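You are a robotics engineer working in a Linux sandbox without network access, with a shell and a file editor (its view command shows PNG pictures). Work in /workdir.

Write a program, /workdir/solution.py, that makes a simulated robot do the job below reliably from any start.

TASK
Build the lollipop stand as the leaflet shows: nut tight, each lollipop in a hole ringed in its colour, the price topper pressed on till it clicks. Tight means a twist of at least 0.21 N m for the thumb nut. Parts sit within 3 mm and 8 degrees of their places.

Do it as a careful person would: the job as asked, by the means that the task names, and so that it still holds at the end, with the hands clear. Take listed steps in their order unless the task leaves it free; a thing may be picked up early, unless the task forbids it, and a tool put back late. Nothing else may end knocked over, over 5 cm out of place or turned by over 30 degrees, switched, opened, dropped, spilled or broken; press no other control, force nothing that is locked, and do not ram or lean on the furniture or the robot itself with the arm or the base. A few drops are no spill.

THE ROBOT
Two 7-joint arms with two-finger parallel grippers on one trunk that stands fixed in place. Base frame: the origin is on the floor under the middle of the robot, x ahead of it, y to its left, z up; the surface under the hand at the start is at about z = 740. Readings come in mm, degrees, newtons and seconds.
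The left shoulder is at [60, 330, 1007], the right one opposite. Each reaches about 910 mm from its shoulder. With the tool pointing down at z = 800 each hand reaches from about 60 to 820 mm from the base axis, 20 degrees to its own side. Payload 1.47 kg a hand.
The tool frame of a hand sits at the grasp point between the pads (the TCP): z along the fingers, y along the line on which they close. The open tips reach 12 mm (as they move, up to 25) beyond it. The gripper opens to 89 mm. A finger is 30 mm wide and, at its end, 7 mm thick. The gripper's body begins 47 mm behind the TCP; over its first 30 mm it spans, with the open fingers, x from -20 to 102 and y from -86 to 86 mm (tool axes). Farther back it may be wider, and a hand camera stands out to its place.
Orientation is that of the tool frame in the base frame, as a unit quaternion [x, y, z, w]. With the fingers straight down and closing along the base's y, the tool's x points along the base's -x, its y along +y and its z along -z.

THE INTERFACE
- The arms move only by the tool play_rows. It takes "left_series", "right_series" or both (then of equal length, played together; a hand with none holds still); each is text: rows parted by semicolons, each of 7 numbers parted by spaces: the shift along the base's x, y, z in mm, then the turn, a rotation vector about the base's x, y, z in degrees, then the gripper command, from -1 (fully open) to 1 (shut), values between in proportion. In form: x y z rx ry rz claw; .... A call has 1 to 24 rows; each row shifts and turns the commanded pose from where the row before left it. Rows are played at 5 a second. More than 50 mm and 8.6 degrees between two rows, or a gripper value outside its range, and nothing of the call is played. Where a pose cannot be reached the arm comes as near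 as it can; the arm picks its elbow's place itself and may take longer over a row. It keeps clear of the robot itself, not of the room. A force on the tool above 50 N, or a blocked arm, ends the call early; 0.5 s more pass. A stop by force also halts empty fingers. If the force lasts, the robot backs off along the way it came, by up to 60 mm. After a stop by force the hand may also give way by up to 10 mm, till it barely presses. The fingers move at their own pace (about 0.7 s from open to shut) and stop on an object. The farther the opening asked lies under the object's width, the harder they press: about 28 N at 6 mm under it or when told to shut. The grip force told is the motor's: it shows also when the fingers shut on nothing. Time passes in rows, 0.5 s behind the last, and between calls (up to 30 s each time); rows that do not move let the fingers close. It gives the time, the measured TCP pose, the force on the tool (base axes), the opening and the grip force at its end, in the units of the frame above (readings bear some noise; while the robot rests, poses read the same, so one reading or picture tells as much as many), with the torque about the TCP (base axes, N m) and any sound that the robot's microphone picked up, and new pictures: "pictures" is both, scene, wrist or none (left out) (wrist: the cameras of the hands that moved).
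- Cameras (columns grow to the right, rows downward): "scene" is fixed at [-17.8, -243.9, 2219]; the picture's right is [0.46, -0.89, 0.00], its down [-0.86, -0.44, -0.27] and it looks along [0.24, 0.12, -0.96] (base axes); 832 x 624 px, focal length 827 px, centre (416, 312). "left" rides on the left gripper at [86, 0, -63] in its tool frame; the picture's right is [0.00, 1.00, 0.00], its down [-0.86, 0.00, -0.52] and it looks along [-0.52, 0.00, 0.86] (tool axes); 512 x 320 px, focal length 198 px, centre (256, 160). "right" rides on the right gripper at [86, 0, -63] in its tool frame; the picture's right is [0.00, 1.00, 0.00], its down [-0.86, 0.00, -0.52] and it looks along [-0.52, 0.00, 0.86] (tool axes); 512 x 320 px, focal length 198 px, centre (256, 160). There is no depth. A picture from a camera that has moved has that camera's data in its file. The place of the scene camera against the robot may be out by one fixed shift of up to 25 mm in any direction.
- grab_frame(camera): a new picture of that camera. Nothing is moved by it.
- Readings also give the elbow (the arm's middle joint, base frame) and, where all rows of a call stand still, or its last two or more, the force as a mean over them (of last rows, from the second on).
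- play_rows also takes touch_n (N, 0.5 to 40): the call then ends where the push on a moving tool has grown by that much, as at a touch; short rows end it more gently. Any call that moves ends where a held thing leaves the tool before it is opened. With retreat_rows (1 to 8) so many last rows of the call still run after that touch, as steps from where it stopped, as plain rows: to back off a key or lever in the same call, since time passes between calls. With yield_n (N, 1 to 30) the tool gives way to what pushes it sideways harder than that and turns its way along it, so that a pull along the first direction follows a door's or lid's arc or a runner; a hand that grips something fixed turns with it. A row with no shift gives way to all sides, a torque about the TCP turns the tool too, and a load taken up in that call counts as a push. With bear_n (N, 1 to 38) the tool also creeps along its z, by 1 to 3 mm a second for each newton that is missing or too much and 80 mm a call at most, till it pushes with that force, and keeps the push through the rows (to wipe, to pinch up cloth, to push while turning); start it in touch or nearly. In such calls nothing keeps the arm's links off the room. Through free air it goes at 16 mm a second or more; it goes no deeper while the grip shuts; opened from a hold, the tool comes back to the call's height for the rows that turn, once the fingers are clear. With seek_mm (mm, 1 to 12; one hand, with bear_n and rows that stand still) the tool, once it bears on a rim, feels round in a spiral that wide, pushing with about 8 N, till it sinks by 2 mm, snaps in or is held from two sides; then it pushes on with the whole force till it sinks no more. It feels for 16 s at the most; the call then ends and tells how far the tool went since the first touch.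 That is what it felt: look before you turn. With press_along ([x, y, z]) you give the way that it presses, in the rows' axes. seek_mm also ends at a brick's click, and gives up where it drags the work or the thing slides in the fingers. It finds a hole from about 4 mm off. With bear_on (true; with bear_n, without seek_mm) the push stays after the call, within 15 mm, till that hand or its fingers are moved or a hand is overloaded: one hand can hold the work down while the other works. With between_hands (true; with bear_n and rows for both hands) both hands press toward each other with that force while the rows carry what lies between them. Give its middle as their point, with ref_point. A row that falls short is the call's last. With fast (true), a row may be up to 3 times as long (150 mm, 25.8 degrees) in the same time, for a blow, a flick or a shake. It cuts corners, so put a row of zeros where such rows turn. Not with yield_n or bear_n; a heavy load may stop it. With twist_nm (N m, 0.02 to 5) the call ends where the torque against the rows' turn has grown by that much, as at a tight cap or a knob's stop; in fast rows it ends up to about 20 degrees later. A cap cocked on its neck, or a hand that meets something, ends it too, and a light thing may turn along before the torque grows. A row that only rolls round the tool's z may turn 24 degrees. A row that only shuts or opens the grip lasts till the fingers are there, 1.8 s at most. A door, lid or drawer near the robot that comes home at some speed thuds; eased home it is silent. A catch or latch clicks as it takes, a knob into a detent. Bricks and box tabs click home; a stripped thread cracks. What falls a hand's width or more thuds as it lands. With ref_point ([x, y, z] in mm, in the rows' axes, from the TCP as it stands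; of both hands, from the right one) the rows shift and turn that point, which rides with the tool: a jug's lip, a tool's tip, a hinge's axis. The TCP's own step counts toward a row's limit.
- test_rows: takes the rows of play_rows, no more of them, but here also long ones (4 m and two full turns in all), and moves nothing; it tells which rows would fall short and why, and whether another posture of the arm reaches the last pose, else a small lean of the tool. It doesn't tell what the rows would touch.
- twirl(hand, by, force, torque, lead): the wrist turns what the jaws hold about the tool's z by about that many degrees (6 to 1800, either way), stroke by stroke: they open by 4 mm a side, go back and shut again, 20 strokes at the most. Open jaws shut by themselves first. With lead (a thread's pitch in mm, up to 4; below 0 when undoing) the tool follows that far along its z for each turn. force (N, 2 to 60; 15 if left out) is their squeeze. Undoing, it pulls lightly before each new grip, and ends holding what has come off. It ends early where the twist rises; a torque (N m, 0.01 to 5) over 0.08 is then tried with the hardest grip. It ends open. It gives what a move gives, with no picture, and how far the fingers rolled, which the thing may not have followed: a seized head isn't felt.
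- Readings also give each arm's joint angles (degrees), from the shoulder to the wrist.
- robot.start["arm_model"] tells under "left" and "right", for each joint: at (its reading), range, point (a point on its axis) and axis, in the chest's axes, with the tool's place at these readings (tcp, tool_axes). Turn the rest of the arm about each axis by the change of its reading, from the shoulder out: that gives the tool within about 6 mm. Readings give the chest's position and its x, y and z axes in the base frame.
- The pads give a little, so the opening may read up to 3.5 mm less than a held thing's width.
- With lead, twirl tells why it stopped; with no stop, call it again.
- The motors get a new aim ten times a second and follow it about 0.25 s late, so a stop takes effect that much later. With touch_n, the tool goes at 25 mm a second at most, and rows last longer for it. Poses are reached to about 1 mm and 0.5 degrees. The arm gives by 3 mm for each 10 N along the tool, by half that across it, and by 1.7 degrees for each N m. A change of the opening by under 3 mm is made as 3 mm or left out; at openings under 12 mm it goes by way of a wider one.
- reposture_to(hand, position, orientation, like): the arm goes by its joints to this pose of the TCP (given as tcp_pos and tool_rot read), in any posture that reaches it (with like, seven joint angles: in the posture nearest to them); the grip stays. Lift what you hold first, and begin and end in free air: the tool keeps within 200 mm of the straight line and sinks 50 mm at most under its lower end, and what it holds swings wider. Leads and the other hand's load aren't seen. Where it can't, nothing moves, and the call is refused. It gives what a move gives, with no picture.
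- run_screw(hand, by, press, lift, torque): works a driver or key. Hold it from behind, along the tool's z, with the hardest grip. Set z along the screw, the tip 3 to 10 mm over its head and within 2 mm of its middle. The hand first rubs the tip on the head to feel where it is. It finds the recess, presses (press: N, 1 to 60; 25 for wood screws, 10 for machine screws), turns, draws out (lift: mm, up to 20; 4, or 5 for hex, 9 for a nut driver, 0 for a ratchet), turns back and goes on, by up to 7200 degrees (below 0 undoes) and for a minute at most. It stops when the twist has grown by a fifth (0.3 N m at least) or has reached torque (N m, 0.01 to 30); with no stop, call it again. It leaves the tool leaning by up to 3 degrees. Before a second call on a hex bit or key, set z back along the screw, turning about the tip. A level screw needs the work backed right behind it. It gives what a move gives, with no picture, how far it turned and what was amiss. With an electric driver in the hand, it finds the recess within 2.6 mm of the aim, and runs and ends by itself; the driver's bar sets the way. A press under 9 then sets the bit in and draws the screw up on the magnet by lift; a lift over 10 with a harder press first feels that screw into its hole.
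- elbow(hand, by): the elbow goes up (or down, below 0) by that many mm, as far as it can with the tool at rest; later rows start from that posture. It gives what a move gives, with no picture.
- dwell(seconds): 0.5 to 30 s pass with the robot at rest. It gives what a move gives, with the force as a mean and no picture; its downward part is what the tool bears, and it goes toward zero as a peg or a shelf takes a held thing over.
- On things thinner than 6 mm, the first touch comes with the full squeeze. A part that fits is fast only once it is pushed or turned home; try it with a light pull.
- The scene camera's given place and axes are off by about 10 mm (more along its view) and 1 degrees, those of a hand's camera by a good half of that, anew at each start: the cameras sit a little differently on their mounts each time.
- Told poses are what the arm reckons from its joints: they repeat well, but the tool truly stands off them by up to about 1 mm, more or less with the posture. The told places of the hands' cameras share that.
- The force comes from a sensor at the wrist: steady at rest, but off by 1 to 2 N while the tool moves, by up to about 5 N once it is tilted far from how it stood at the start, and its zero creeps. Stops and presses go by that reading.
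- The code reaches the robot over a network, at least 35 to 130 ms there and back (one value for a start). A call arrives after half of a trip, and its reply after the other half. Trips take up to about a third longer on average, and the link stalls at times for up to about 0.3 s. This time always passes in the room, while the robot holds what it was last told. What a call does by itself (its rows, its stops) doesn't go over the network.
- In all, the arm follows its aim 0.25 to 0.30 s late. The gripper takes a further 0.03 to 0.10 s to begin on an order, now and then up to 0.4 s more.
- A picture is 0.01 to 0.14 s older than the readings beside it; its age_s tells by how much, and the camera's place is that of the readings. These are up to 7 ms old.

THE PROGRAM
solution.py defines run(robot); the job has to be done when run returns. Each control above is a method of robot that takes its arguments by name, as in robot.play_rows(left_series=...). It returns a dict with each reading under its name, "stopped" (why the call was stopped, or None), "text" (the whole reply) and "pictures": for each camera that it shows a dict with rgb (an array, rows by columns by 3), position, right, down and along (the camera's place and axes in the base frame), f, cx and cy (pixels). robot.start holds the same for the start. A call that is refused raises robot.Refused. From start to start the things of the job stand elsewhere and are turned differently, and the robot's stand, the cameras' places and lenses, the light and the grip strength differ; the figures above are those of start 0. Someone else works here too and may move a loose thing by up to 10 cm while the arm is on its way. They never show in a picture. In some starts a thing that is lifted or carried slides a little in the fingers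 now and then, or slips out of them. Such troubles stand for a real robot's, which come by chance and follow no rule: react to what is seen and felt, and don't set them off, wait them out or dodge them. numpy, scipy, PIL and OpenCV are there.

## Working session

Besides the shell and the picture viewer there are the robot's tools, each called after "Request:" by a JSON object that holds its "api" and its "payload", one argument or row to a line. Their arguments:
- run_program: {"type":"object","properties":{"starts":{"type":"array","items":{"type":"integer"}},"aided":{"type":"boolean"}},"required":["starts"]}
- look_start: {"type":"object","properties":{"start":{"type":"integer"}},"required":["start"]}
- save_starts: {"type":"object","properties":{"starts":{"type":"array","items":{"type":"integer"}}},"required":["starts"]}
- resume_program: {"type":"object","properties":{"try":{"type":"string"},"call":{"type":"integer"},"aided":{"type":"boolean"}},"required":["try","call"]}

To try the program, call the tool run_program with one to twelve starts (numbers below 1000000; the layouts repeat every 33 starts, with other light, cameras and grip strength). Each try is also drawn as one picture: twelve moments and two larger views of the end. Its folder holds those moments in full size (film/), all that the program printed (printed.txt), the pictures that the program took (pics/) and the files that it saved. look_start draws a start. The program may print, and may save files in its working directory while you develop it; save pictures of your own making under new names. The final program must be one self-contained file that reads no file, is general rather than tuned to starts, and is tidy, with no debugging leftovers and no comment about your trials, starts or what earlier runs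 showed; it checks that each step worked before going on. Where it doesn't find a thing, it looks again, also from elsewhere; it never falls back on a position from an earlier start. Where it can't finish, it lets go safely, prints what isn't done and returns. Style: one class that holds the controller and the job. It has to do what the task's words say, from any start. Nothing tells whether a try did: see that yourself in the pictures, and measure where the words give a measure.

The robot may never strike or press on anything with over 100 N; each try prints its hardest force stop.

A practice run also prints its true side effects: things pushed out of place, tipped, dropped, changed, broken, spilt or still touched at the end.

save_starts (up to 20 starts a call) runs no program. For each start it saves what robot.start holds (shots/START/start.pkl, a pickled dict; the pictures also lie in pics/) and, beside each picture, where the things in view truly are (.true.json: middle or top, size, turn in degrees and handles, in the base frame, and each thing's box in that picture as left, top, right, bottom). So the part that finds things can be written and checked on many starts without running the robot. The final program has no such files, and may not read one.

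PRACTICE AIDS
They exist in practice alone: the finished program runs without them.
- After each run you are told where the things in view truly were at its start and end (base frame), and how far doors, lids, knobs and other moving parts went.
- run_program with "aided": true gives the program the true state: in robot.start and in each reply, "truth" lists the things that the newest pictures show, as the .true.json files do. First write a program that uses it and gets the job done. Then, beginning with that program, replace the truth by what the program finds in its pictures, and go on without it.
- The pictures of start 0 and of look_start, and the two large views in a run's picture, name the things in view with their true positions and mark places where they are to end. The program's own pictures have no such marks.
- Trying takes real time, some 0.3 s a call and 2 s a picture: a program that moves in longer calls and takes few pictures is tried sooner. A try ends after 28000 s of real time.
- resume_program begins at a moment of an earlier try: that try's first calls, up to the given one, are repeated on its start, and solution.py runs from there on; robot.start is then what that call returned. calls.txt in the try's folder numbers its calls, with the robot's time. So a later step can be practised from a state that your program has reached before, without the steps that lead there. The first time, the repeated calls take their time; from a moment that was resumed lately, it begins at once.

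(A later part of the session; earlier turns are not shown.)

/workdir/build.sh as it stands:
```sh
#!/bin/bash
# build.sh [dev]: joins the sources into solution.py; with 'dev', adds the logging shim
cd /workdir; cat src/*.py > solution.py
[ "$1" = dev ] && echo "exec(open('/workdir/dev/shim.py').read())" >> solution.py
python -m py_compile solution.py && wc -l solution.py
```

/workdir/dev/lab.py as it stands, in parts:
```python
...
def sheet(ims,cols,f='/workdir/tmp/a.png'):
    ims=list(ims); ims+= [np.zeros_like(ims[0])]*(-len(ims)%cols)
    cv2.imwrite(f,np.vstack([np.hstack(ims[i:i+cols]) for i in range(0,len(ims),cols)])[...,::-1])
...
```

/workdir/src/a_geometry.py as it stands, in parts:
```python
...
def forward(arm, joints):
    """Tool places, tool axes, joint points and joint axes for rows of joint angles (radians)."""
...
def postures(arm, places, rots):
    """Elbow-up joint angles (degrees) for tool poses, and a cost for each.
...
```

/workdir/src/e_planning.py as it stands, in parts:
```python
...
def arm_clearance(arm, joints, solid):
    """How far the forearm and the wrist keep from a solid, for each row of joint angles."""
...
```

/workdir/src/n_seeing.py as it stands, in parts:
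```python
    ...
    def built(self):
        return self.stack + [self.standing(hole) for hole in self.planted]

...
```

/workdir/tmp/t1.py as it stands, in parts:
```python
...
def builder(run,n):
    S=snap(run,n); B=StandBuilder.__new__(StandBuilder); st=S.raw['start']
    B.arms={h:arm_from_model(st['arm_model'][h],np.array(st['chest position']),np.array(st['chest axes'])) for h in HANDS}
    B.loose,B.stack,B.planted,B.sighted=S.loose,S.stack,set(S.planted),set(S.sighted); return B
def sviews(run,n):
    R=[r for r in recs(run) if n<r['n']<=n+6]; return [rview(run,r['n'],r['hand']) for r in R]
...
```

```bash
cd /workdir; ./lg 028_start62 200 260 | cut -c1-180
```

```text
 200 523.7 r2 r [593.8,131.3,900.9] g24.8 F[0.0,-0.7,0.4] 
 201 524.7 r2 r [593.8,131.3,901.0] g24.8 F[0.1,-0.5,0.3] 
 202 525.7 r2 r [595.1,131.5,901.0] g24.8 F[0.0,-0.4,0.5] 
 203 528.2 r11 touch_n=3 r [595.1,132.0,884.7] g24.8 F[0.4,-0.4,0.9] T
 204 529.2 r1 r [595.1,132.0,884.7] g38.4 F[0.0,-0.6,0.8] 
 205 530.6 r4 [pic] r [594.7,131.5,929.9] g38.4 F[0.2,-0.2,0.7] 
# plant red @205
## pick red[ 659.2 -417.5 752.5] az180 el-7 s0.72 grasp(right [ 616.6 -417.2 766.5] lean[0. 0. 0.] yaw180 o26 w4.0 c1.8) @205
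 207 536.9 r14 [pic] r [615.9,-417.7,841.4] g44.4 F[0.3,-0.4,0.3] 
 208 538.2 r1 r [616.0,-417.7,841.3] g26.4 F[0.5,-0.7,0.7] 
 209 539.0 r1 r [616.9,-416.5,798.8] g26.4 F[0.2,-0.2,0.4] 
 210 541.0 r7 touch_n=5 r [615.5,-416.5,766.0] g26.4 F[0.2,-0.5,0.4] 
 211 542.2 r1 r [616.4,-417.1,765.6] g4.0 F[0.2,-0.8,0.5] 
 212 543.3 r2 r [615.8,-417.1,778.3] g4.0 F[-0.2,-0.6,0.4] 
 213 544.5 r3 r [615.1,-417.1,841.2] g4.0 F[0.2,-0.9,0.5] 
 => pick ['red[42.8 -0. 12.9] az-180 el8 s0.78'] cpu0.1
## hand_over right 0 pose([ 0. 0. -15.] lean[0. 0. 0.] yaw-0) @213
 215 548.1 r13 r [459.8,-90.9,891.8] g4.0 F[0.2,-0.7,0.9] 
 217 551.6 r14 l [458.7,-11.8,953.9] g44.8 F[0.9,-0.4,-0.2] 
 218 552.6 r2 [pic] l [458.7,-11.0,953.3] g44.8 F[0.5,-0.5,-0.3] r [459.8,-90.8,891.9] g4.0 F[-0.2,-0.4,0.9] 
 219 553.5 r1 l [458.8,-15.8,946.1] g44.8 F[0.7,-0.6,-0.2] 
 220 555.5 r7 touch_n=4 l [459.6,-37.3,921.0] g44.8 F[0.7,-0.5,-0.3] 
 221 556.7 r1 l [460.1,-37.2,921.1] g24.8 F[2.6,-0.4,-0.3] 
 222 557.8 r1 r [459.6,-90.9,891.9] g26.0 F[-0.1,-0.4,0.8] 
 223 559.0 r3 r [459.7,-130.8,937.0] g26.0 F[-0.3,-0.6,0.8] 
 225 563.1 r17 r [309.8,-561.1,1041.1] g26.0 F[0.3,-0.3,0.7] 
 226 566.5 reposture_to r0 r [310.5,-559.7,1040.3] g26.0 F[0.2,-0.8,0.5] 
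 => hand_over ['red[ 0. 0. 15.] az0 el90 s0.78'] cpu0.5
 231 568.7 r23 [pic] l [480.6,-16.4,982.4] g14.8 F[0.7,-0.5,-0.9] heard: thud, thud, thud | stopped in row 7 (left hand): the held thing left the tool; the commanded pose is now th
!! SETBACK the red has slipped out of the left hand
# free_hands @231
 232 569.8 r1 l [480.8,-16.3,982.4] g30.0 F[0.5,-0.4,-0.5] 
 233 570.8 r1 r [310.5,-559.8,1040.4] g40.8 F[0.1,-0.7,0.6] 
 235 575.3 r14 l [310.2,560.1,1040.1] g30.0 F[0.3,-0.3,-0.3] 
# survey @235
 236 579.3 r13 [pic] l [468.8,101.2,1009.4] g88.4 F[0.1,0.1,-0.1] r [469.7,-499.6,1009.9] g88.8 F[-0.1,-0.7,0.5] 
 237 582.0 r6 [pic] l [468.9,289.8,1010.5] g88.4 F[0.0,0.0,-0.1] r [469.7,-311.2,1010.1] g88.8 F[0.2,-0.4,0.6] 
 238 583.8 r6 [pic] l [469.7,479.9,1010.1] g88.4 F[0.2,-0.3,-0.1] r [470.0,-120.6,1009.8] g88.8 F[0.1,-0.9,0.9] 
 239 587.9 r17 [pic] l [568.9,560.0,1009.4] g88.4 F[0.4,-0.3,-0.3] r [568.6,-41.1,1010.3] g88.8 F[0.3,-0.7,0.3] 
 240 590.5 r6 [pic] l [568.4,370.7,1010.1] g88.4 F[0.3,-0.1,-0.3] r [569.0,-231.3,1010.7] g88.8 F[0.4,-0.7,0.5] 
 241 592.4 r6 [pic] l [568.2,180.4,1010.7] g88.4 F[0.4,-0.1,-0.2] r [568.6,-421.2,1010.5] g88.8 F[0.5,-0.5,0.4] 
 242 603.9 r11 [pic] l [338.7,519.8,1010.2] g88.4 F[0.4,-0.1,-0.1] r [339.2,-80.9,1010.2] g88.8 F[0.6,-0.3,0.3] 
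 243 606.3 r5 [pic] l [338.3,340.7,1010.7] g88.4 F[0.7,-0.1,-0.3] r [339.1,-260.7,1010.2] g88.8 F[0.2,-0.3,0.5] 
 244 608.0 r5 [pic] l [338.3,160.0,1010.1] g88.4 F[0.3,0.0,-0.1] r [338.9,-440.5,1010.3] g88.8 F[0.3,-0.5,0.4] 
 245 610.9 r11 [pic] l [448.7,60.4,1010.6] g88.4 F[0.2,0.0,-0.1] r [449.4,-540.2,1010.8] g88.8 F[0.2,-0.5,0.4] 
 246 612.7 r5 [pic] l [448.6,240.8,1009.7] g88.4 F[0.2,-0.3,0.0] r [449.5,-360.1,1010.5] g88.8 F[0.4,-0.3,0.6] 
 247 615.2 r5 [pic] l [448.2,421.1,1010.0] g88.4 F[0.1,0.1,0.0] r [449.3,-180.9,1010.6] g88.8 F[0.3,-0.4,0.5] 
 248 621.8 r9 [pic] l [378.0,109.9,1010.2] g88.4 F[0.2,0.0,-0.1] r [378.7,-491.1,1010.3] g88.8 F[0.2,-0.5,0.8] 
 249 623.8 r6 [pic] l [378.0,330.7,1009.9] g88.4 F[0.2,0.1,-0.1] r [378.8,-270.3,1010.3] g88.8 F[0.2,-0.4,0.6] 
 250 625.8 r6 [pic] l [378.0,550.4,1010.0] g88.4 F[0.1,-0.1,0.0] r [378.8,-50.8,1010.1] g88.8 F[0.2,-0.2,0.1] 
 251 628.7 r7 [pic] l [597.0,460.9,1010.1] g88.4 F[0.1,-0.1,0.0] r [598.2,-140.2,1010.1] g88.8 F[0.3,-0.6,0.7] 
 252 631.1 r5 [pic] l [598.1,290.3,1009.7] g88.4 F[0.2,-0.2,0.0] r [598.4,-310.4,1010.2] g88.8 F[0.2,-0.4,0.6] 
 253 632.8 r5 [pic] l [597.9,119.6,1009.6] g88.4 F[0.5,-0.1,-0.2] r [599.0,-481.2,1009.7] g88.8 F[0.1,-0.5,0.5] 
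 => survey missing ['yellow'] planted 1 
 foot[520.9 115.1 740. ] yaw9.5 s0.98 st1.00
 block[ 543.4 -339.2 740. ] yaw0.2 s0.89 st1.00
 leaflet[812. -15.6 740. ] yaw-1.7 s0.47 st1.00
 peg block[ 581.1 -179.7 740. ] yaw0.2 s0.81 st1.00
 topper[ 656.7 -196.1 752.7] az61 el-5 s0.69 st1.00
 red[ 727.4 -368.6 752.5] az-35 el-7 s0.74 st0.39
 red[ 761.7 -115.6 752.5] az-136 el-7 s0.62 st0.44
 red[ 613.6 -312.2 776.7] az47 el-21 s0.56 st0.41
 green[646. -83.9 752.5] az92 el-7 s0.78 st0.42
 green[ 618.1 -269.6 752.5] az161 el-7 s0.68 st0.39
 green[ 697.7 -452.8 752.5] az42 el-7 s0.68 st0.47
 green[ 790.9 -147.6 752.5] az87 el-7 s0.66 st0.36
 yellow[ 368.2 -208.1 752.5] az143 el-7 s0.79 st0.49
 yellow[ 459.2 -189.8 752.5] az-52 el-7 s0.74 st0.42
 yellow[ 769.1 -285.1 752.5] az-129 el-7 s0.61 st0.39 cpu15.4
# plant red @253
## pick red[ 727.4 -368.6 752.5] az-35 el-7 s0.74 grasp(right [ 760.8 -389.4 770.9] lean[-13.2 -5.6 0. ] yaw147 o16 w4.0 c8.9) @253
 255 642.2 r12 l [308.6,560.7,1039.8] g88.4 F[0.2,-0.3,-0.2] 
 257 645.1 r7 [pic] r [759.6,-390.6,845.4] g44.0 F[0.2,-0.7,0.6] 
 258 646.9 r1 r [759.5,-390.7,845.4] g16.0 F[0.5,-0.8,0.6] 
 259 647.7 r1 r [761.3,-390.4,808.3] g16.0 F[0.7,-0.6,2.9] 
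 260 649.7 r7 touch_n=5 r [759.2,-389.9,771.1] g16.0 F[0.7,-0.8,0.7] 
```

```bash
cd /workdir; ls runs/028_start62/film runs/028_start62/pics | head -40; cat runs/028_start62/printed.txt | head -20
cat > tmp/x.py <<'E'
exec(open('/workdir/tmp/t1.py').read())
V=sviews('028_start62',674)
sheet([v.rgb for v in V],3)
E
python tmp/x.py
```

```text
runs/028_start62/film:
00_0s.png
01_47s.png
02_97s.png
03_156s.png
04_228s.png
05_437s.png
06_613s.png
07_929s.png
08_1090s.png
09_1274s.png
10_1570s.png
11_1803s.png

runs/028_start62/pics:
000_left.json
000_left.png
000_right.json
000_right.png
000_scene.json
000_scene.png
003_left.json
003_left.png
003_right.json
003_right.png
004_left.json
004_left.png
004_right.json
004_right.png
005_left.json
005_left.png
005_right.json
005_right.png
007_left.json
007_left.png
007_right.json
007_right.png
008_left.json
008_left.png
008_right.json
[109 pick] Setback: the fingers did not close on the collar.
[231 plant] Setback: the red has slipped out of the left hand.
[573 pick] Setback: the yellow has slipped out of the left hand.
[669 plant] Setback: no yellow is to be seen.
[692 plant] Setback: no yellow is to be seen.
[716 plant] Setback: no yellow is to be seen.
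[740 plant] Setback: no yellow is to be seen.
[765 plant] Setback: no yellow is to be seen.
[789 plant] Setback: no yellow is to be seen.
[813 plant] Setback: no yellow is to be seen.
[838 plant] Setback: no yellow is to be seen.
Stopping: no yellow is to be seen.
Not done: stand 1 yellow lollipop(s); press the topper on.
calls 844 t 1803.3 cpu 185 stack 7 planted 11 tight True
```

View /workdir/tmp/a.png

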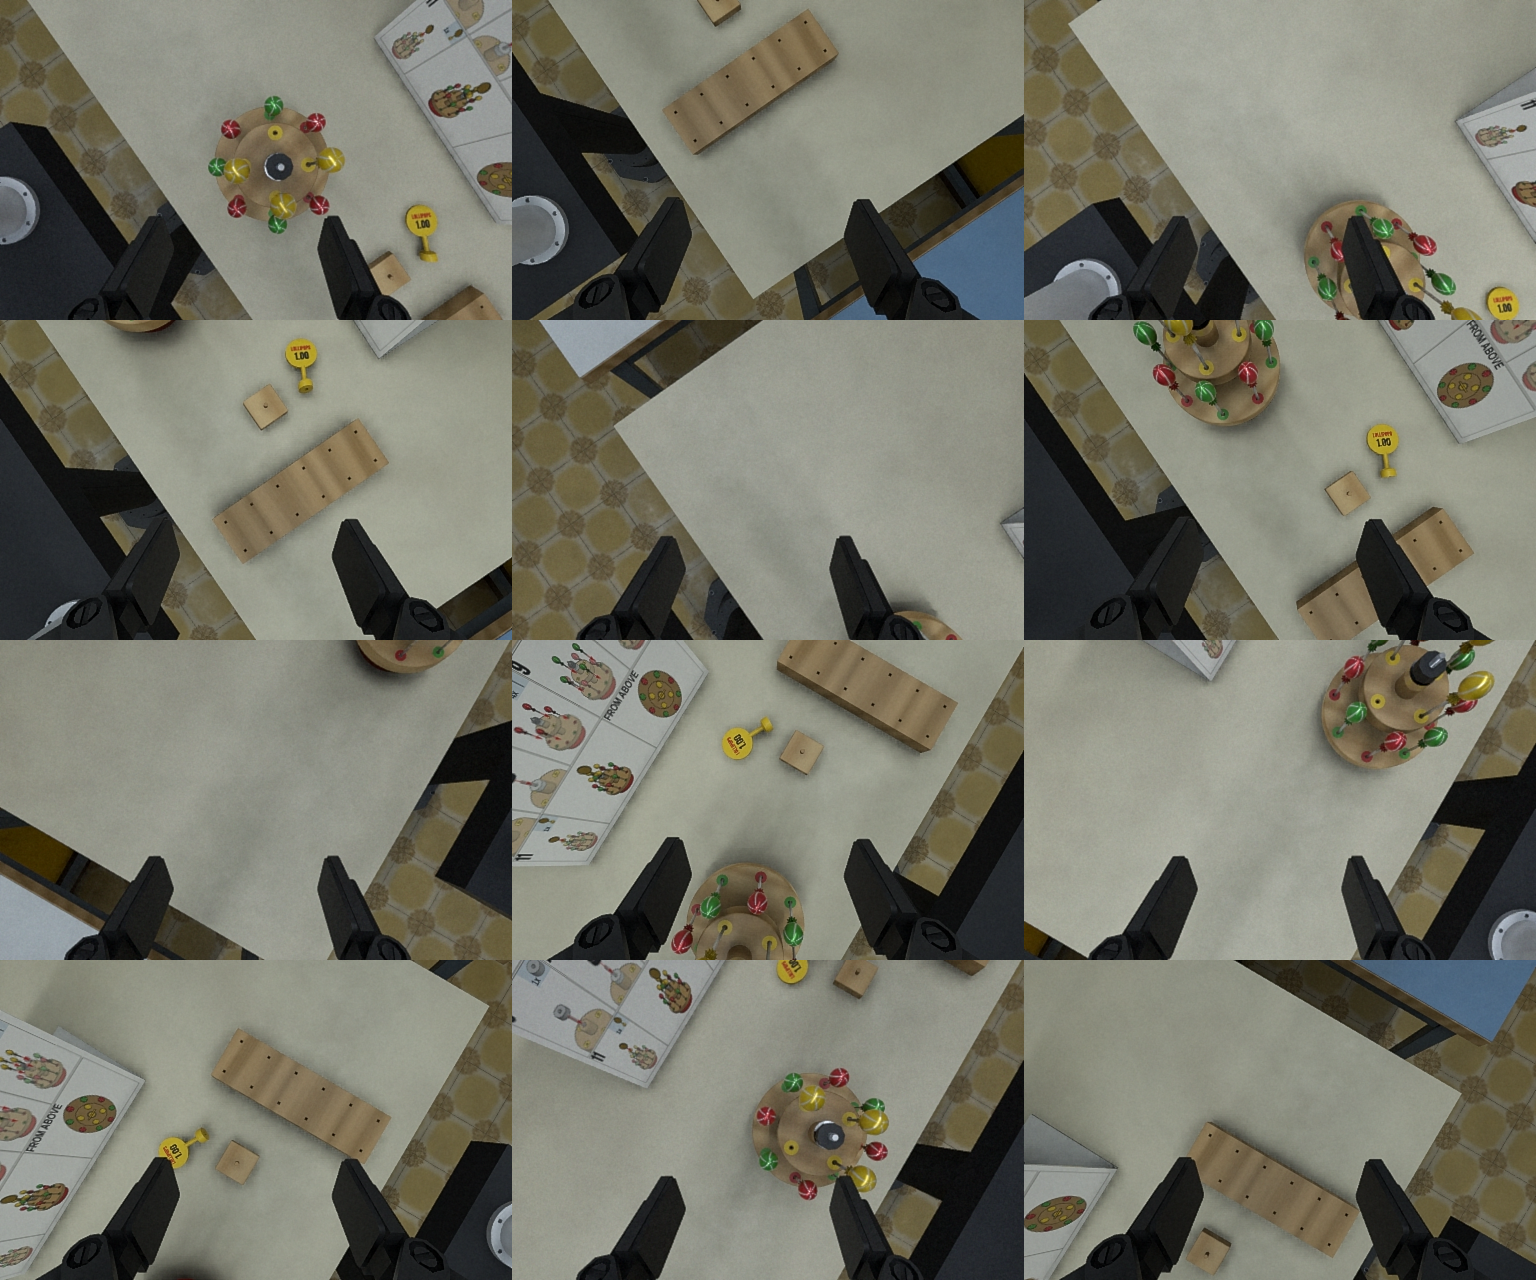

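```bash
cd /workdir; python - <<'E'
import cv2,numpy as np
a=[cv2.imread('runs/028_start62/film/'+f) for f in ('05_437s.png','06_613s.png','11_1803s.png')]
print([x.shape for x in a])
cv2.imwrite('tmp/a.png',np.hstack([cv2.resize(x,None,fx=0.8,fy=0.8) for x in a]))
E
ls runs/028_start62/pics | grep scene; tail -3 runs/028_start62/calls.txt
```

```text
[(400, 640, 3), (400, 640, 3), (400, 640, 3)]
000_scene.json
000_scene.png
842 1801.2 s play_rows
843 1801.3 s test_rows
844 1803.3 s play_rows
```

View /workdir/tmp/a.png

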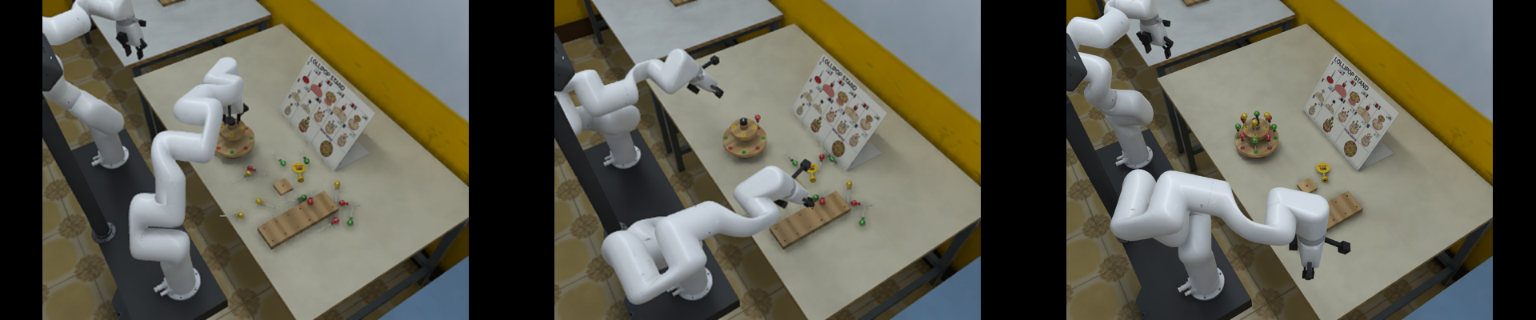

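```bash
cd /workdir; cat > solution.py <<'E'
def run(robot):
    r = robot.grab_frame(camera="scene")
    for t in r.get("truth", []):
        print(t.get("name"), t.get("centre"))
E
```

```text
(no output)
```

Request:
{"api": "resume_program", "payload": {
  "try": "028_start62",
  "call": 235,
  "aided": true
}}

```text
start 62: the program ran to its end; ended at 575 s after 1 calls; force stops 0; side effects: none; picture: runs/029_start62/film.png
truly, at the start (base frame, mm): stand foot middle [521.0, 117.0, 828.0], turned -81.0 degrees; large tier middle [708.0, 526.0, 761.0], turned -173.0 degrees; small tier middle [483.0, 425.0, 759.0], turned 20.0 degrees; spacer middle [566.0, 580.0, 751.0], turned 7.0 degrees; spacer middle [509.0, 271.0, 751.0], turned 171.0 degrees; collar middle [806.0, 314.0, 744.0], turned 105.0 degrees; red lollipop middle [636.0, -289.0, 767.0], turned 2.0 degrees; red lollipop middle [625.0, -418.0, 748.0], turned 89.0 degrees; red lollipop middle [757.0, -389.0, 748.0], turned -125.0 degrees; red lollipop middle [536.0, -62.0, 748.0], turned -140.0 degrees; green lollipop middle [724.0, -431.0, 748.0], turned -47.0 degrees; green lollipop middle [744.0, -93.0, 748.0], turned -14.0 degrees; green lollipop middle [645.0, -50.0, 748.0], turned 2.0 degrees; green lollipop middle [585.0, -259.0, 748.0], turned 72.0 degrees; yellow lollipop middle [748.0, -313.0, 748.0], turned 139.0 degrees; yellow lollipop middle [462.0, -54.0, 748.0], turned 92.0 degrees
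truly, at the end (base frame, mm): stand foot middle [519.0, 115.0, 828.0], turned -78.0 degrees; large tier middle [520.0, 115.0, 799.0], turned -168.0 degrees; small tier middle [520.0, 115.0, 861.0], turned 11.0 degrees; spacer middle [519.0, 116.0, 767.0], turned -15.0 degrees; spacer middle [520.0, 115.0, 831.0], turned 169.0 degrees; collar middle [520.0, 115.0, 884.0], turned 105.0 degrees; red lollipop middle [636.0, -289.0, 767.0], turned 2.0 degrees; red lollipop middle [737.0, -139.0, 748.0], turned -55.0 degrees; red lollipop middle [757.0, -389.0, 748.0], turned -125.0 degrees; red lollipop middle [596.0, 132.0, 829.0], turned 106.0 degrees; green lollipop middle [724.0, -431.0, 748.0], turned -47.0 degrees; green lollipop middle [793.0, -113.0, 748.0], turned 112.0 degrees; green lollipop middle [644.0, -50.0, 748.0], turned 2.0 degrees; green lollipop middle [585.0, -259.0, 748.0], turned 72.0 degrees; yellow lollipop middle [748.0, -313.0, 748.0], turned 139.0 degrees; yellow lollipop middle [107.0, -122.0, 54.0], turned -40.0 degrees
stand foot [519.0, 115.0, 828.0]
large tier [520.0, 115.0, 799.0]
small tier [520.0, 115.0, 861.0]
spacer [519.0, 116.0, 767.0]
spacer [520.0, 115.0, 831.0]
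collar [520.0, 115.0, 884.0]
red lollipop [636.0, -289.0, 767.0]
red lollipop [737.0, -139.0, 748.0]
red lollipop [757.0, -389.0, 748.0]
red lollipop [596.0, 132.0, 829.0]
green lollipop [724.0, -431.0, 748.0]
green lollipop [793.0, -113.0, 748.0]
green lollipop [644.0, -50.0, 748.0]
green lollipop [585.0, -259.0, 748.0]
yellow lollipop [748.0, -313.0, 748.0]
yellow lollipop [107.0, -122.0, 54.0]
```

```bash
cd /workdir; ./build.sh dev; awk '/^ +(65[0-9]|66[0-9]|67[0-9]) /{p=1} /^ +68[0-9] /{exit} p' runs/028_start59/log.txt | cut -c1-420
```

```text
2118 solution.py
   650 1341.5  r1   r [308.1,-559.7,1039.6] g50.1 F[-0.3,0.6,-0.2] J[-12,-31,-25,131,-12,78,4] e1283 stops so far: 1, the hardest at 50 N
   653 1348.0  r21   l [311.2,559.2,1039.4] g40.8 F[0.0,0.3,0.0] J[-44,-27,1,131,1,76,-8] e1292 stops so far: 1, the hardest at 50 N
# survey @653
   654 1352.1  r13  [pic] l [470.7,100.3,1010.3] g88.8 F[0.0,0.3,0.1] M[-0.03,0.01,-0.03] J[-57,-44,81,114,14,68,74] e1222 r [467.6,-499.8,1009.7] g88.8 F[0.6,1.5,-0.8] M[-0.09,0.05,0.02] J[25,-15,-58,123,21,65,-95] e1297 stops so far: 1, the hardest at 50 N
   655 1354.0  r6  [pic] l [470.2,290.4,1010.4] g88.8 F[-0.1,0.1,0.2] M[-0.03,0.0,-0.04] J[-49,-43,58,137,11,52,56] e1241 r [468.1,-309.2,1009.5] g88.8 F[0.4,1.4,-0.7] M[-0.08,0.02,0.0] J[24,-28,-30,141,17,49,-70] e1287 stops so far: 1, the hardest at 50 N
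   656 1356.1  r6  [pic] l [470.9,480.6,1010.1] g88.8 F[0.1,0.4,0.1] M[-0.04,0.02,-0.03] J[-59,-32,43,143,4,37,36] e1275 r [467.6,-119.4,1009.7] g88.8 F[0.6,1.5,-0.5] M[-0.1,0.06,0.01] J[33,-21,-10,140,22,35,-48] e1299 stops so far: 1, the hardest at 50 N
   657 1360.3  r17  [pic] l [569.6,560.9,1009.8] g88.8 F[0.0,0.5,0.0] M[-0.06,0.01,-0.04] J[-51,18,17,92,27,75,-103] e1270 r [567.1,-39.6,1009.1] g88.8 F[0.5,-0.8,-0.6] M[0.06,0.05,-0.04] J[35,25,9,80,-34,84,110] e1250 stops so far: 1, the hardest at 50 N
   658 1362.4  r6  [pic] l [569.4,370.3,1010.1] g88.8 F[-0.1,0.4,-0.1] M[-0.05,0.0,-0.03] J[-40,0,24,115,35,61,-92] e1300 r [567.2,-229.7,1009.9] g88.8 F[0.7,-0.5,-0.3] M[0.03,0.07,-0.06] J[22,4,2,110,-34,66,98] e1296 stops so far: 1, the hardest at 50 N
   659 1364.5  r6  [pic] l [569.3,180.3,1010.1] g88.8 F[0.0,0.4,0.0] M[-0.04,0.0,-0.03] J[-27,-3,35,121,36,47,-73] e1302 r [566.3,-419.8,1009.6] g88.8 F[0.7,-0.9,-0.6] M[0.07,0.06,-0.04] J[9,-4,-10,122,-36,51,80] e1303 stops so far: 1, the hardest at 50 N
   => survey missing [] planted 10 mounts {'left': array([ 2.3, -2.5,  0.1, -0.7, -0.4,  0.9]), 'right': array([-1.7, -5.7,  0.5, -0.4, -0.1, -0.1])}
      foot[393.9   3.9 740. ] yaw38.8 s0.98 st1.00
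      block[ 450.7 -376.8  740. ] yaw-0.3 s0.88 st1.00
      leaflet[720.   13.7 740. ] yaw9.4 s0.56 st1.00
      peg block[ 480.2 -230.5  740. ] yaw-0.0 s0.78 st1.00
      topper[ 676.9 -456.7  752.4] az105 el-7 s0.75 st1.00
      yellow[ 500.  -137.2  752.5] az-101 el6 s0.75 st0.50
      yellow[ 262.1 -268.4  752.5] az-166 el-13 s0.78 st0.31 cpu3.9
# plant yellow @659
## pick yellow[ 500.  -137.2  752.5] az-101 el6 s0.75 grasp(right [ 491.8 -179.2  768. ] lean[0. 0. 0.] yaw-101 o26 w4.0 c2.1) @659
   661 1373.2  r13   l [310.9,559.2,1039.8] g88.8 F[0.0,0.2,0.0] J[-68,-30,20,131,10,77,-17] e1286 stops so far: 1, the hardest at 50 N
   663 1377.8  r19  [pic] r [489.9,-178.3,842.2] g44.4 F[0.0,0.2,-0.1] J[18,8,2,130,0,42,-59] e1290 stops so far: 1, the hardest at 50 N
   664 1379.2  r1   r [489.8,-178.3,842.2] g26.4 F[-0.1,0.5,0.1] J[18,8,2,130,0,42,-59] e1290 stops so far: 1, the hardest at 50 N
   665 1380.1  r1   r [489.7,-178.5,799.1] g26.4 F[0.1,0.4,0.0] J[21,13,-2,131,1,36,-59] e1280 stops so far: 1, the hardest at 50 N
   666 1382.2  r7 touch_n=5  r [489.7,-178.4,766.6] g26.4 F[-0.1,0.0,0.2] M[0.03,0.0,0.01] J[21,18,-1,132,1,31,-59] e1269 stops so far: 1, the hardest at 50 N
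   667 1383.5  r1   r [489.7,-178.4,766.7] g3.6 F[-0.1,0.3,0.2] J[21,18,-1,132,1,31,-59] e1270 stops so far: 1, the hardest at 50 N
   668 1384.5  r2   r [489.6,-178.4,779.1] g3.6 F[0.3,0.4,-0.1] J[21,16,-1,131,1,33,-59] e1274 stops so far: 1, the hardest at 50 N
   669 1385.8  r3   r [488.9,-178.6,842.2] g3.6 F[0.0,0.7,-0.1] J[21,8,-1,130,0,43,-59] e1290 stops so far: 1, the hardest at 50 N
   => pick ['yellow[42.5  0.  14.1] az-180 el-6 s0.81'] cpu0.1
## hand_over right 0 pose([  0.   0. -15.] lean[0. 0. 0.] yaw-0) @669
   671 1390.2  r15   r [516.3,210.7,840.9] g3.6 F[0.4,1.9,-0.6] J[24,43,26,94,55,23,-99] e1189 the right forearm leant on something, up to 15 N | stops so far: 2, the hardest at 50 N | stopped in row 15 (right hand): the arm was blocked; the commanded pose is now the measured one
!! SETBACK the right hand met something on its way
# free_hands @671
   672 1391.1  r1   l [310.8,559.2,1039.8] g88.8 F[0.1,0.5,-0.1] J[-68,-30,20,131,10,77,-17] e1286 the right forearm leant on something, up to 6 N | stops so far: 2, the hardest at 50 N
   673 1392.0  r1   r [516.0,210.4,848.4] g3.6 F[0.3,2.0,-0.7] J[25,42,25,94,55,23,-98] e1193 the right forearm leant on something, up to 6 N | stops so far: 2, the hardest at 50 N
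## lay_down right @673
   675 1396.8  r20   r [587.8,-137.2,841.7] g3.6 F[0.0,0.2,-0.2] J[52,30,-35,105,17,50,69] e1240 stops so far: 2, the hardest at 50 N
   676 1398.1  r3   r [588.8,-138.0,780.7] g3.6 F[0.2,0.3,-0.3] J[49,36,-31,106,21,43,67] e1218 stops so far: 2, the hardest at 50 N
   677 1400.2  r7 touch_n=2.5  r [588.8,-137.8,765.6] g3.6 F[0.0,0.4,0.3] M[-0.03,0.04,0.0] J[48,38,-30,106,22,42,66] e1212 stops so far: 2, the hardest at 50 N | stopped in row 7 (right hand): TOUCH
   678 1401.2  r1   r [589.3,-137.7,766.2] g21.6 F[0.6,0.7,1.3] J[48,38,-30,106,22,42,66] e1212 stops so far: 2, the hardest at 50 N
   679 1402.5  r3   r [588.7,-137.2,841.0] g21.9 F[-0.1,0.4,-0.1] J[51,30,-34,105,17,50,70] e1241 stops so far: 2, the hardest at 50 N
   => lay_down [] cpu0.1
```

```bash
cd /workdir; awk '/^ +(63[0-9]|64[0-9]) /{p=1} /^ +65[1-9] /{exit} p' runs/028_start59/log.txt | cut -c1-420; grep -h "leant\|force on the tool rose\|above 50\|blocked" runs/02[0-8]*/log.txt | cut -c1-330 | head -30; grep -l "leant" runs/0*/log.txt
```

```text
   630 1304.8 reposture_to r0   l [310.2,560.0,1039.8] g26.1 F[-0.1,0.4,0.1] M[-0.05,-0.01,-0.02] J[-43,-27,1,131,0,77,-8] e1292 stops so far: 1, the hardest at 50 N
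   => hand_over ['yellow[ 0.  0. 15.] az0 el90 s0.75'] cpu0.8
   633 1309.7  r18  [pic] r [396.4,46.4,985.7] g24.9 F[-0.5,0.6,-0.2] J[18,7,32,107,-4,67,66] e1292 stops so far: 1, the hardest at 50 N
## aim_stick right [398.5  45.1 858. ] [[ 1.  -0.3  0. ]
 [-0.3 -1.   0. ]
 [ 0.   0.  -1. ]] @633
   634 1311.1  r3  [pic] r [389.5,37.1,973.5] g24.9 F[0.1,0.4,-0.1] J[17,5,32,111,-3,65,65] e1295 stops so far: 1, the hardest at 50 N
   => aim_stick hole [398.5  45.1 858. ] tip [ -0.7  -0.1 101.1] head [ 0.5  0.  18.6] cpu0.1
   635 1312.0  r1   r [397.3,46.8,972.5] g24.9 F[-0.1,0.4,-0.4] J[18,8,32,108,-5,65,67] e1292 stops so far: 1, the hardest at 50 N
   636 1313.1  r2   r [397.1,46.7,966.2] g24.9 F[-0.1,0.5,-0.1] J[18,8,32,109,-5,64,67] e1291 stops so far: 1, the hardest at 50 N
   637 1314.2  r2   r [398.5,45.7,966.3] g24.9 F[0.0,0.6,-0.2] J[18,8,32,109,-5,64,67] e1291 stops so far: 1, the hardest at 50 N
   638 1317.2  r11 touch_n=3  r [397.9,45.3,943.0] g24.9 F[0.0,0.6,-0.1] M[-0.1,-0.01,0.0] J[18,9,32,111,-6,61,68] e1289 stops so far: 1, the hardest at 50 N | stopped in row 11 (right hand): TOUCH
   639 1318.3  r1   r [397.9,45.3,943.0] g38.1 F[0.2,0.3,0.0] J[18,9,32,112,-6,61,68] e1289 stops so far: 1, the hardest at 50 N
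   640 1319.8  r4  [pic] r [397.8,45.7,988.0] g38.1 F[-0.2,0.5,-0.4] J[18,7,32,106,-4,68,66] e1293 stops so far: 1, the hardest at 50 N
# plant yellow @640
## pick yellow[ 500.2 -137.3  752.5] az-102 el3 s0.75 grasp(left [ 491.3 -179.3  766.5] lean[0. 0. 0.] yaw78 o26 w4.0 c2.1) @640
   642 1325.5  r14   r [308.7,-558.8,1039.6] g38.1 F[0.1,0.5,-0.1] J[-12,-31,-25,131,-12,78,5] e1283 stops so far: 1, the hardest at 50 N
   644 1331.4  r23  [pic] l [492.0,-179.1,841.2] g44.1 F[-0.2,0.5,0.0] J[27,54,38,67,-32,69,-37] e1148 stops so far: 1, the hardest at 50 N
   645 1332.5  r1   l [492.3,-180.2,841.6] g26.1 F[-0.1,0.4,0.0] J[27,54,38,67,-32,70,-37] e1147 stops so far: 1, the hardest at 50 N
   646 1334.2  r1   l [492.0,-179.5,799.6] g26.1 F[-0.1,0.3,0.0] J[26,57,39,69,-35,65,-36] e1132 stops so far: 1, the hardest at 50 N
   647 1336.2  r7 touch_n=5  l [491.8,-181.0,779.0] g26.1 F[-0.4,0.6,-0.2] M[-0.08,-0.05,-0.01] J[27,59,38,69,-36,63,-36] e1124 stops so far: 1, the hardest at 50 N | stopped in row 7 (left hand): TOUCH
!! SETBACK the fingers met something on their way to the yellow
# free_hands @647
   648 1338.1  r1   l [490.9,-179.4,778.6] g40.8 F[0.0,0.5,0.1] J[27,58,38,70,-36,63,-36] e1125 stops so far: 1, the hardest at 50 N
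   649 1339.6  r4   l [491.1,-179.7,848.9] g40.8 F[0.2,0.4,-0.4] J[26,53,40,67,-32,70,-38] e1150 stops so far: 1, the hardest at 50 N
   650 1341.5  r1   r [308.1,-559.7,1039.6] g50.1 F[-0.3,0.6,-0.2] J[-12,-31,-25,131,-12,78,4] e1283 stops so far: 1, the hardest at 50 N
   619 1283.5  r9   l [457.0,-211.0,842.7] g3.9 F[0.0,0.5,-0.2] J[0,53,55,106,-30,14,-31] e1158 the left forearm leant on something, up to 6 N | stops so far: 1, the hardest at 50 N
   621 1286.2  r9   r [456.9,-290.4,906.1] g44.7 F[0.1,2.2,-0.6] J[-8,-1,-6,134,44,67,51] e1301 the left forearm leant on something, up to 11 N | stops so far: 1, the hardest at 50 N
   622 1287.3  r2  [pic] l [457.1,-210.8,842.8] g3.9 F[0.1,0.5,-0.1] M[-0.04,0.0,-0.03] J[0,53,55,106,-30,13,-31] e1159 r [456.4,-291.1,906.3] g44.7 F[0.3,2.0,-0.7] M[-0.06,0.03,0.09] J[-8,-1,-6,134,44,67,50] e1301 the left forearm leant on something, up to 6 N | stops so far: 1, the hardest at 50 N
   623 1288.2  r1   r [456.5,-284.2,897.1] g44.7 F[0.1,2.1,-0.4] J[-8,0,-6,135,45,66,50] e1300 the left forearm leant on something, up to 6 N | stops so far: 1, the hardest at 50 N
   624 1290.3  r7 touch_n=4  r [457.5,-261.4,872.2] g44.7 F[0.3,2.2,-0.4] M[-0.12,0.03,0.1] J[-6,2,-4,137,48,61,48] e1298 the left forearm leant on something, up to 6 N | stops so far: 1, the hardest at 50 N
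   625 1291.6  r1   r [457.4,-261.5,872.4] g24.9 F[-0.1,2.2,-0.5] J[-6,2,-4,137,48,61,48] e1298 the left forearm leant on something, up to 7 N | stops so far: 1, the hardest at 50 N
   626 1292.7  r1   l [457.6,-211.0,843.5] g26.1 F[0.0,0.6,-0.1] J[0,53,55,106,-30,13,-31] e1159 the left forearm leant on something, up to 7 N | stops so far: 1, the hardest at 50 N
   627 1294.1  r3   l [456.2,-170.8,886.6] g26.1 F[0.2,0.4,0.1] J[-12,48,64,113,-27,17,-33] e1187 the left forearm leant on something, up to 7 N | stops so far: 1, the hardest at 50 N
   671 1390.2  r15   r [516.3,210.7,840.9] g3.6 F[0.4,1.9,-0.6] J[24,43,26,94,55,23,-99] e1189 the right forearm leant on something, up to 15 N | stops so far: 2, the hardest at 50 N | stopped in row 15 (right hand): the arm was blocked; the commanded pose is now the measured one
   672 1391.1  r1   l [310.8,559.2,1039.8] g88.8 F[0.1,0.5,-0.1] J[-68,-30,20,131,10,77,-17] e1286 the right forearm leant on something, up to 6 N | stops so far: 2, the hardest at 50 N
   673 1392.0  r1   r [516.0,210.4,848.4] g3.6 F[0.3,2.0,-0.7] J[25,42,25,94,55,23,-98] e1193 the right forearm leant on something, up to 6 N | stops so far: 2, the hardest at 50 N
runs/028_start59/log.txt
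```

```bash
cd /workdir; grep -n -m1 -B14 -A8 "stops so far" runs/028_start59/log.txt | cut -c1-400; awk '/^ +(60[5-9]|61[0-9]) /{p=1} /^ +62[0-9] /{exit} p' runs/028_start59/log.txt | cut -c1-220; grep -c "stops so far" runs/02[0-8]*/log.txt | grep -v ":0"
```

```text
106-    68  182.2  r2   l [359.3,178.6,781.9] g29.1 F[-0.1,0.4,-0.1] J[43,-1,-8,155,-45,32,-55] e1301 
107-    69  183.5  r3   l [358.9,178.8,845.1] g29.1 F[0.3,0.3,-0.3] J[48,-14,-11,154,-37,44,-64] e1304 
108-   => pick ['spacer[ 4.2 -0.  30.1] yaw-127.7 s0.91'] cpu0.1
109-    72  186.4  r9  [pic] l [389.3,-2.2,959.6] g29.1 F[0.1,0.3,-0.3] J[55,4,0,114,-23,69,-65] e1295 
110-## check_stand left @72
111-   => check_stand large tier[393.6   3.5 778. ] yaw39.0 s0.00 cpu0.0
112-## lower left 80 0.0 @72
113-    73  187.5  r2   l [389.1,-1.9,947.6] g29.1 F[0.0,0.3,-0.1] J[55,5,0,116,-23,68,-65] e1295 
114-    74  189.4  r6 touch_n=4  l [389.1,-2.0,937.6] g29.1 F[0.2,0.2,-0.3] M[-0.02,0.03,0.0] J[55,5,0,116,-23,66,-64] e1294 
115-    75  191.5  r7 touch_n=4  l [389.0,-2.4,906.1] g29.1 F[0.1,0.3,-0.2] M[-0.03,0.03,-0.01] J[54,8,0,119,-24,62,-62] e1290 
116-    76  194.0  r9 touch_n=4  l [389.1,-2.2,879.3] g29.1 F[0.1,0.0,0.0] M[0.0,0.03,0.0] J[54,10,0,121,-26,58,-60] e1286 
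117-    77  195.7  r5 touch_n=4  l [389.2,-2.2,854.8] g29.1 F[0.1,0.2,-0.1] M[-0.02,0.01,0.0] J[54,12,0,122,-27,55,-59] e1282 
118-    78  197.4  r9 touch_n=4  l [389.2,-2.7,849.4] g29.1 F[0.1,0.3,0.4] M[-0.02,0.03,-0.02] J[54,13,0,122,-27,54,-58] e1281 stopped in row 6 (left hand): TOUCH
119-   => lower ['spacer[ 4.2 -0.  30.1] yaw-127.7 s0.91'] cpu0.0
120:    79  198.3  r1   l [389.1,-2.6,849.3] g49.2 F[0.2,0.7,-0.4] J[54,13,0,122,-27,54,-58] e1281 stops so far: 1, the hardest at 50 N | stopped in row 1 (left hand): the force on the tool passed its limit at 50 N (the readings are from after the stop); the commanded pose is now the measured one
121-    80  200.2  r6  [pic] l [389.4,-2.2,961.6] g50.4 F[-0.1,0.3,-0.2] J[53,4,2,114,-23,70,-65] e1296 stops so far: 1, the hardest at 50 N
122-## check_stand left @80
123-   => check_stand large tier[393.6   3.5 778. ] yaw39.0 s0.00 cpu0.0
124-# thread small tier 102 (0,-12,12) @80
125-## sight_stand left @80
126-   => sight_stand foot[393.6   3.5 740. ] yaw38.8 s0.98 (foot[393.6   3.5 740. ] yaw38.8 s0.98,large tier[393.6   3.5 778. ] yaw39.0 s0.00) [ 2.1 -2.6  0.  -0.7 -0.4  0.9] cpu0.0
127-## pick small tier[352.5 455.8 740. ] yaw27.8 s0.89 grasp(left [352.5 455.8 784.3] lean[0. 0. 0.] yaw110 o50 w32.0 c0.2) @80
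128-    82  204.0  r12  [pic] l [352.5,456.5,859.6] g50.4 F[0.2,0.1,-0.1] J[18,-26,-43,155,-24,47,-75] e1287 stops so far: 1, the hardest at 50 N
   605 1262.5  r2   l [434.1,-1.3,964.1] g24.9 F[0.0,0.5,0.0] J[-7,8,50,111,-5,63,-74] e1292 stops so far: 1, the hardest at 50 N
   606 1263.6  r2   l [435.1,-1.0,964.1] g24.9 F[0.0,0.6,0.1] J[-7,9,50,111,-5,63,-74] e1292 stops so far: 1, the hardest at 50 N
   607 1266.1  r11 touch_n=3  l [435.6,-0.5,947.6] g24.9 F[-0.2,0.5,0.5] M[-0.05,0.02,-0.01] J[-6,10,50,112,-6,61,-74] e1290 stops so far: 1, the hardest at 50 N | stopped in row 9 (left hand): TOUCH
   608 1267.2  r1   l [435.7,-0.5,947.6] g38.4 F[0.1,0.3,0.3] J[-6,10,50,112,-6,61,-74] e1290 stops so far: 1, the hardest at 50 N
   609 1268.7  r4  [pic] l [434.8,-0.6,992.7] g38.4 F[-0.1,0.4,-0.1] J[-7,7,50,107,-4,68,-75] e1294 stops so far: 1, the hardest at 50 N
# plant yellow @609
## pick yellow[ 405.  -189.6  752.5] az148 el-7 s0.74 grasp(left [ 368.6 -167.3  766.5] lean[0. 0. 0.] yaw148 o26 w4.0 c0.3) @609
   612 1274.0  r13  [pic] l [365.5,-168.6,841.5] g26.4 F[0.0,0.5,0.3] J[32,34,32,97,-20,55,40] e1226 stops so far: 1, the hardest at 50 N
   613 1274.9  r1   l [365.4,-169.0,799.4] g26.4 F[0.0,0.3,-0.5] J[33,38,30,99,-23,50,42] e1211 stops so far: 1, the hardest at 50 N
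   614 1277.0  r7 touch_n=5  l [367.8,-168.0,766.0] g26.4 F[-0.1,0.4,0.0] M[-0.04,-0.02,-0.02] J[34,41,28,99,-24,46,43] e1198 stops so far: 1, the hardest at 50 N
   615 1278.3  r1   l [367.4,-168.0,765.8] g3.9 F[-0.1,0.4,0.2] J[34,41,28,99,-24,46,43] e1198 stops so far: 1, the hardest at 50 N
   616 1279.3  r2   l [367.6,-168.0,778.4] g3.9 F[-0.1,0.4,-0.3] J[33,40,30,99,-25,48,43] e1202 stops so far: 1, the hardest at 50 N
   617 1280.6  r3   l [367.8,-167.6,841.9] g3.9 F[0.0,0.1,-0.1] J[31,34,33,97,-21,55,41] e1225 stops so far: 1, the hardest at 50 N
   => pick ['yellow[43.4 -0.  13.2] az180 el8 s0.75'] cpu0.2
## hand_over left 0 pose([  0.   0. -15.] lean[0. 0. 0.] yaw-0) @617
   619 1283.5  r9   l [457.0,-211.0,842.7] g3.9 F[0.0,0.5,-0.2] J[0,53,55,106,-30,14,-31] e1158 the left forearm leant on something, up to 6 N | stops so far: 1, the hardest at 50 N
runs/028_start59/log.txt:602
```

```bash
cd /workdir; cat > tmp/x.py <<'E'
exec(open('/workdir/tmp/t1.py').read())
B=builder('028_start59',609)
solid=B.solid()
for h,J in (('left',[0,53,55,106,-30,14,-31]),('right',[24,43,26,94,55,23,-99]),('left',[-12,48,64,113,-27,17,-33]),('left',[27,59,38,69,-36,63,-36])):
    arm=B.arms[h]; J=np.array([J],float)
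    place,rot,points,axes=forward(arm,np.radians(J))
    print(h,place[0]); print(np.c_[points[0],axes[0]])
    print('actual',arm_clearance(arm,J,solid))
    P,c=postures(arm,place,rot); print('planned',P,c,arm_clearance(arm,P,solid))
print([t.place for t in B.built()][-4:])
E
python tmp/x.py
```

```text
left [ 453.12 -210.09  840.57]
[[  60.17  329.99 1007.      0.      0.     -1.  ]
 [  60.17  329.99 1007.      0.      1.      0.  ]
 [ 294.17  329.97 1183.4    -0.8     0.     -0.6 ]
 [ 312.27  286.95 1159.35    0.49    0.57   -0.65]
 [ 417.36   -0.26  986.73   -0.11    0.79    0.61]
 [ 417.36   -0.26  986.73    0.86    0.38   -0.34]
 [ 455.11 -113.12  954.74    0.01    0.65    0.76]]
actual [-0.56]
planned [[ 50.26  33.39   0.   101.83  65.92  27.65 -95.91]] [0.02] [42.76]
right [517.52 208.97 841.28]
[[  60.03 -330.01 1007.      0.      0.      1.  ]
 [  60.03 -330.01 1007.     -0.41    0.91    0.  ]
 [ 242.6  -248.84 1221.31    0.62    0.28    0.73]
 [ 264.78 -213.73 1189.12   -0.66    0.69    0.3 ]
 [ 444.61   32.81 1015.47    0.38    0.65   -0.66]
 [ 444.61   32.81 1015.47    0.16    0.66    0.73]
 [ 518.83   97.52  941.37   -0.01    0.74   -0.67]]
actual [30.05]
planned [[  43.7    40.33    0.     92.07   74.48   34.38 -106.6 ]] [0.07] [36.5]
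left [ 455.76 -170.43  887.1 ]
[[  60.17  329.99 1007.      0.      0.     -1.  ]
 [  60.17  329.99 1007.     -0.21    0.98    0.  ]
 [ 273.15  375.25 1203.12   -0.73   -0.15   -0.67]
 [ 298.    332.27 1186.02    0.5     0.55   -0.67]
 [ 416.27   39.87 1031.6    -0.15    0.81    0.56]
 [ 416.27   39.87 1031.6     0.83    0.41   -0.37]
 [ 457.5   -71.84  999.86    0.01    0.66    0.75]]
actual [44.75]
planned [[ 46.7   23.84   0.   108.98  63.19  30.95 -94.21]] [0.] [56.07]
left [ 491.35 -184.61  779.66]
[[  60.17  329.99 1007.      0.      0.     -1.  ]
 [  60.17  329.99 1007.      0.45    0.89    0.  ]
 [ 283.95  215.95 1157.97   -0.76    0.39   -0.52]
 [ 288.23  177.47 1122.51    0.64    0.56   -0.53]
 [ 461.19 -112.44 1025.73   -0.35    0.82    0.45]
 [ 461.19 -112.44 1025.73    0.92    0.39   -0.  ]
 [ 491.18 -183.28  929.45   -0.      0.01    1.  ]]
actual [67.18]
planned [[ 49.96  51.96   0.    70.84   0.31  56.72 -53.11]] [0.] [84.65]
[array([314.04,  11.65, 864.  ]), array([444.11, -58.59, 864.  ]), array([343.14,  65.52, 864.  ]), array([385.44, -76.12, 864.  ])]
```

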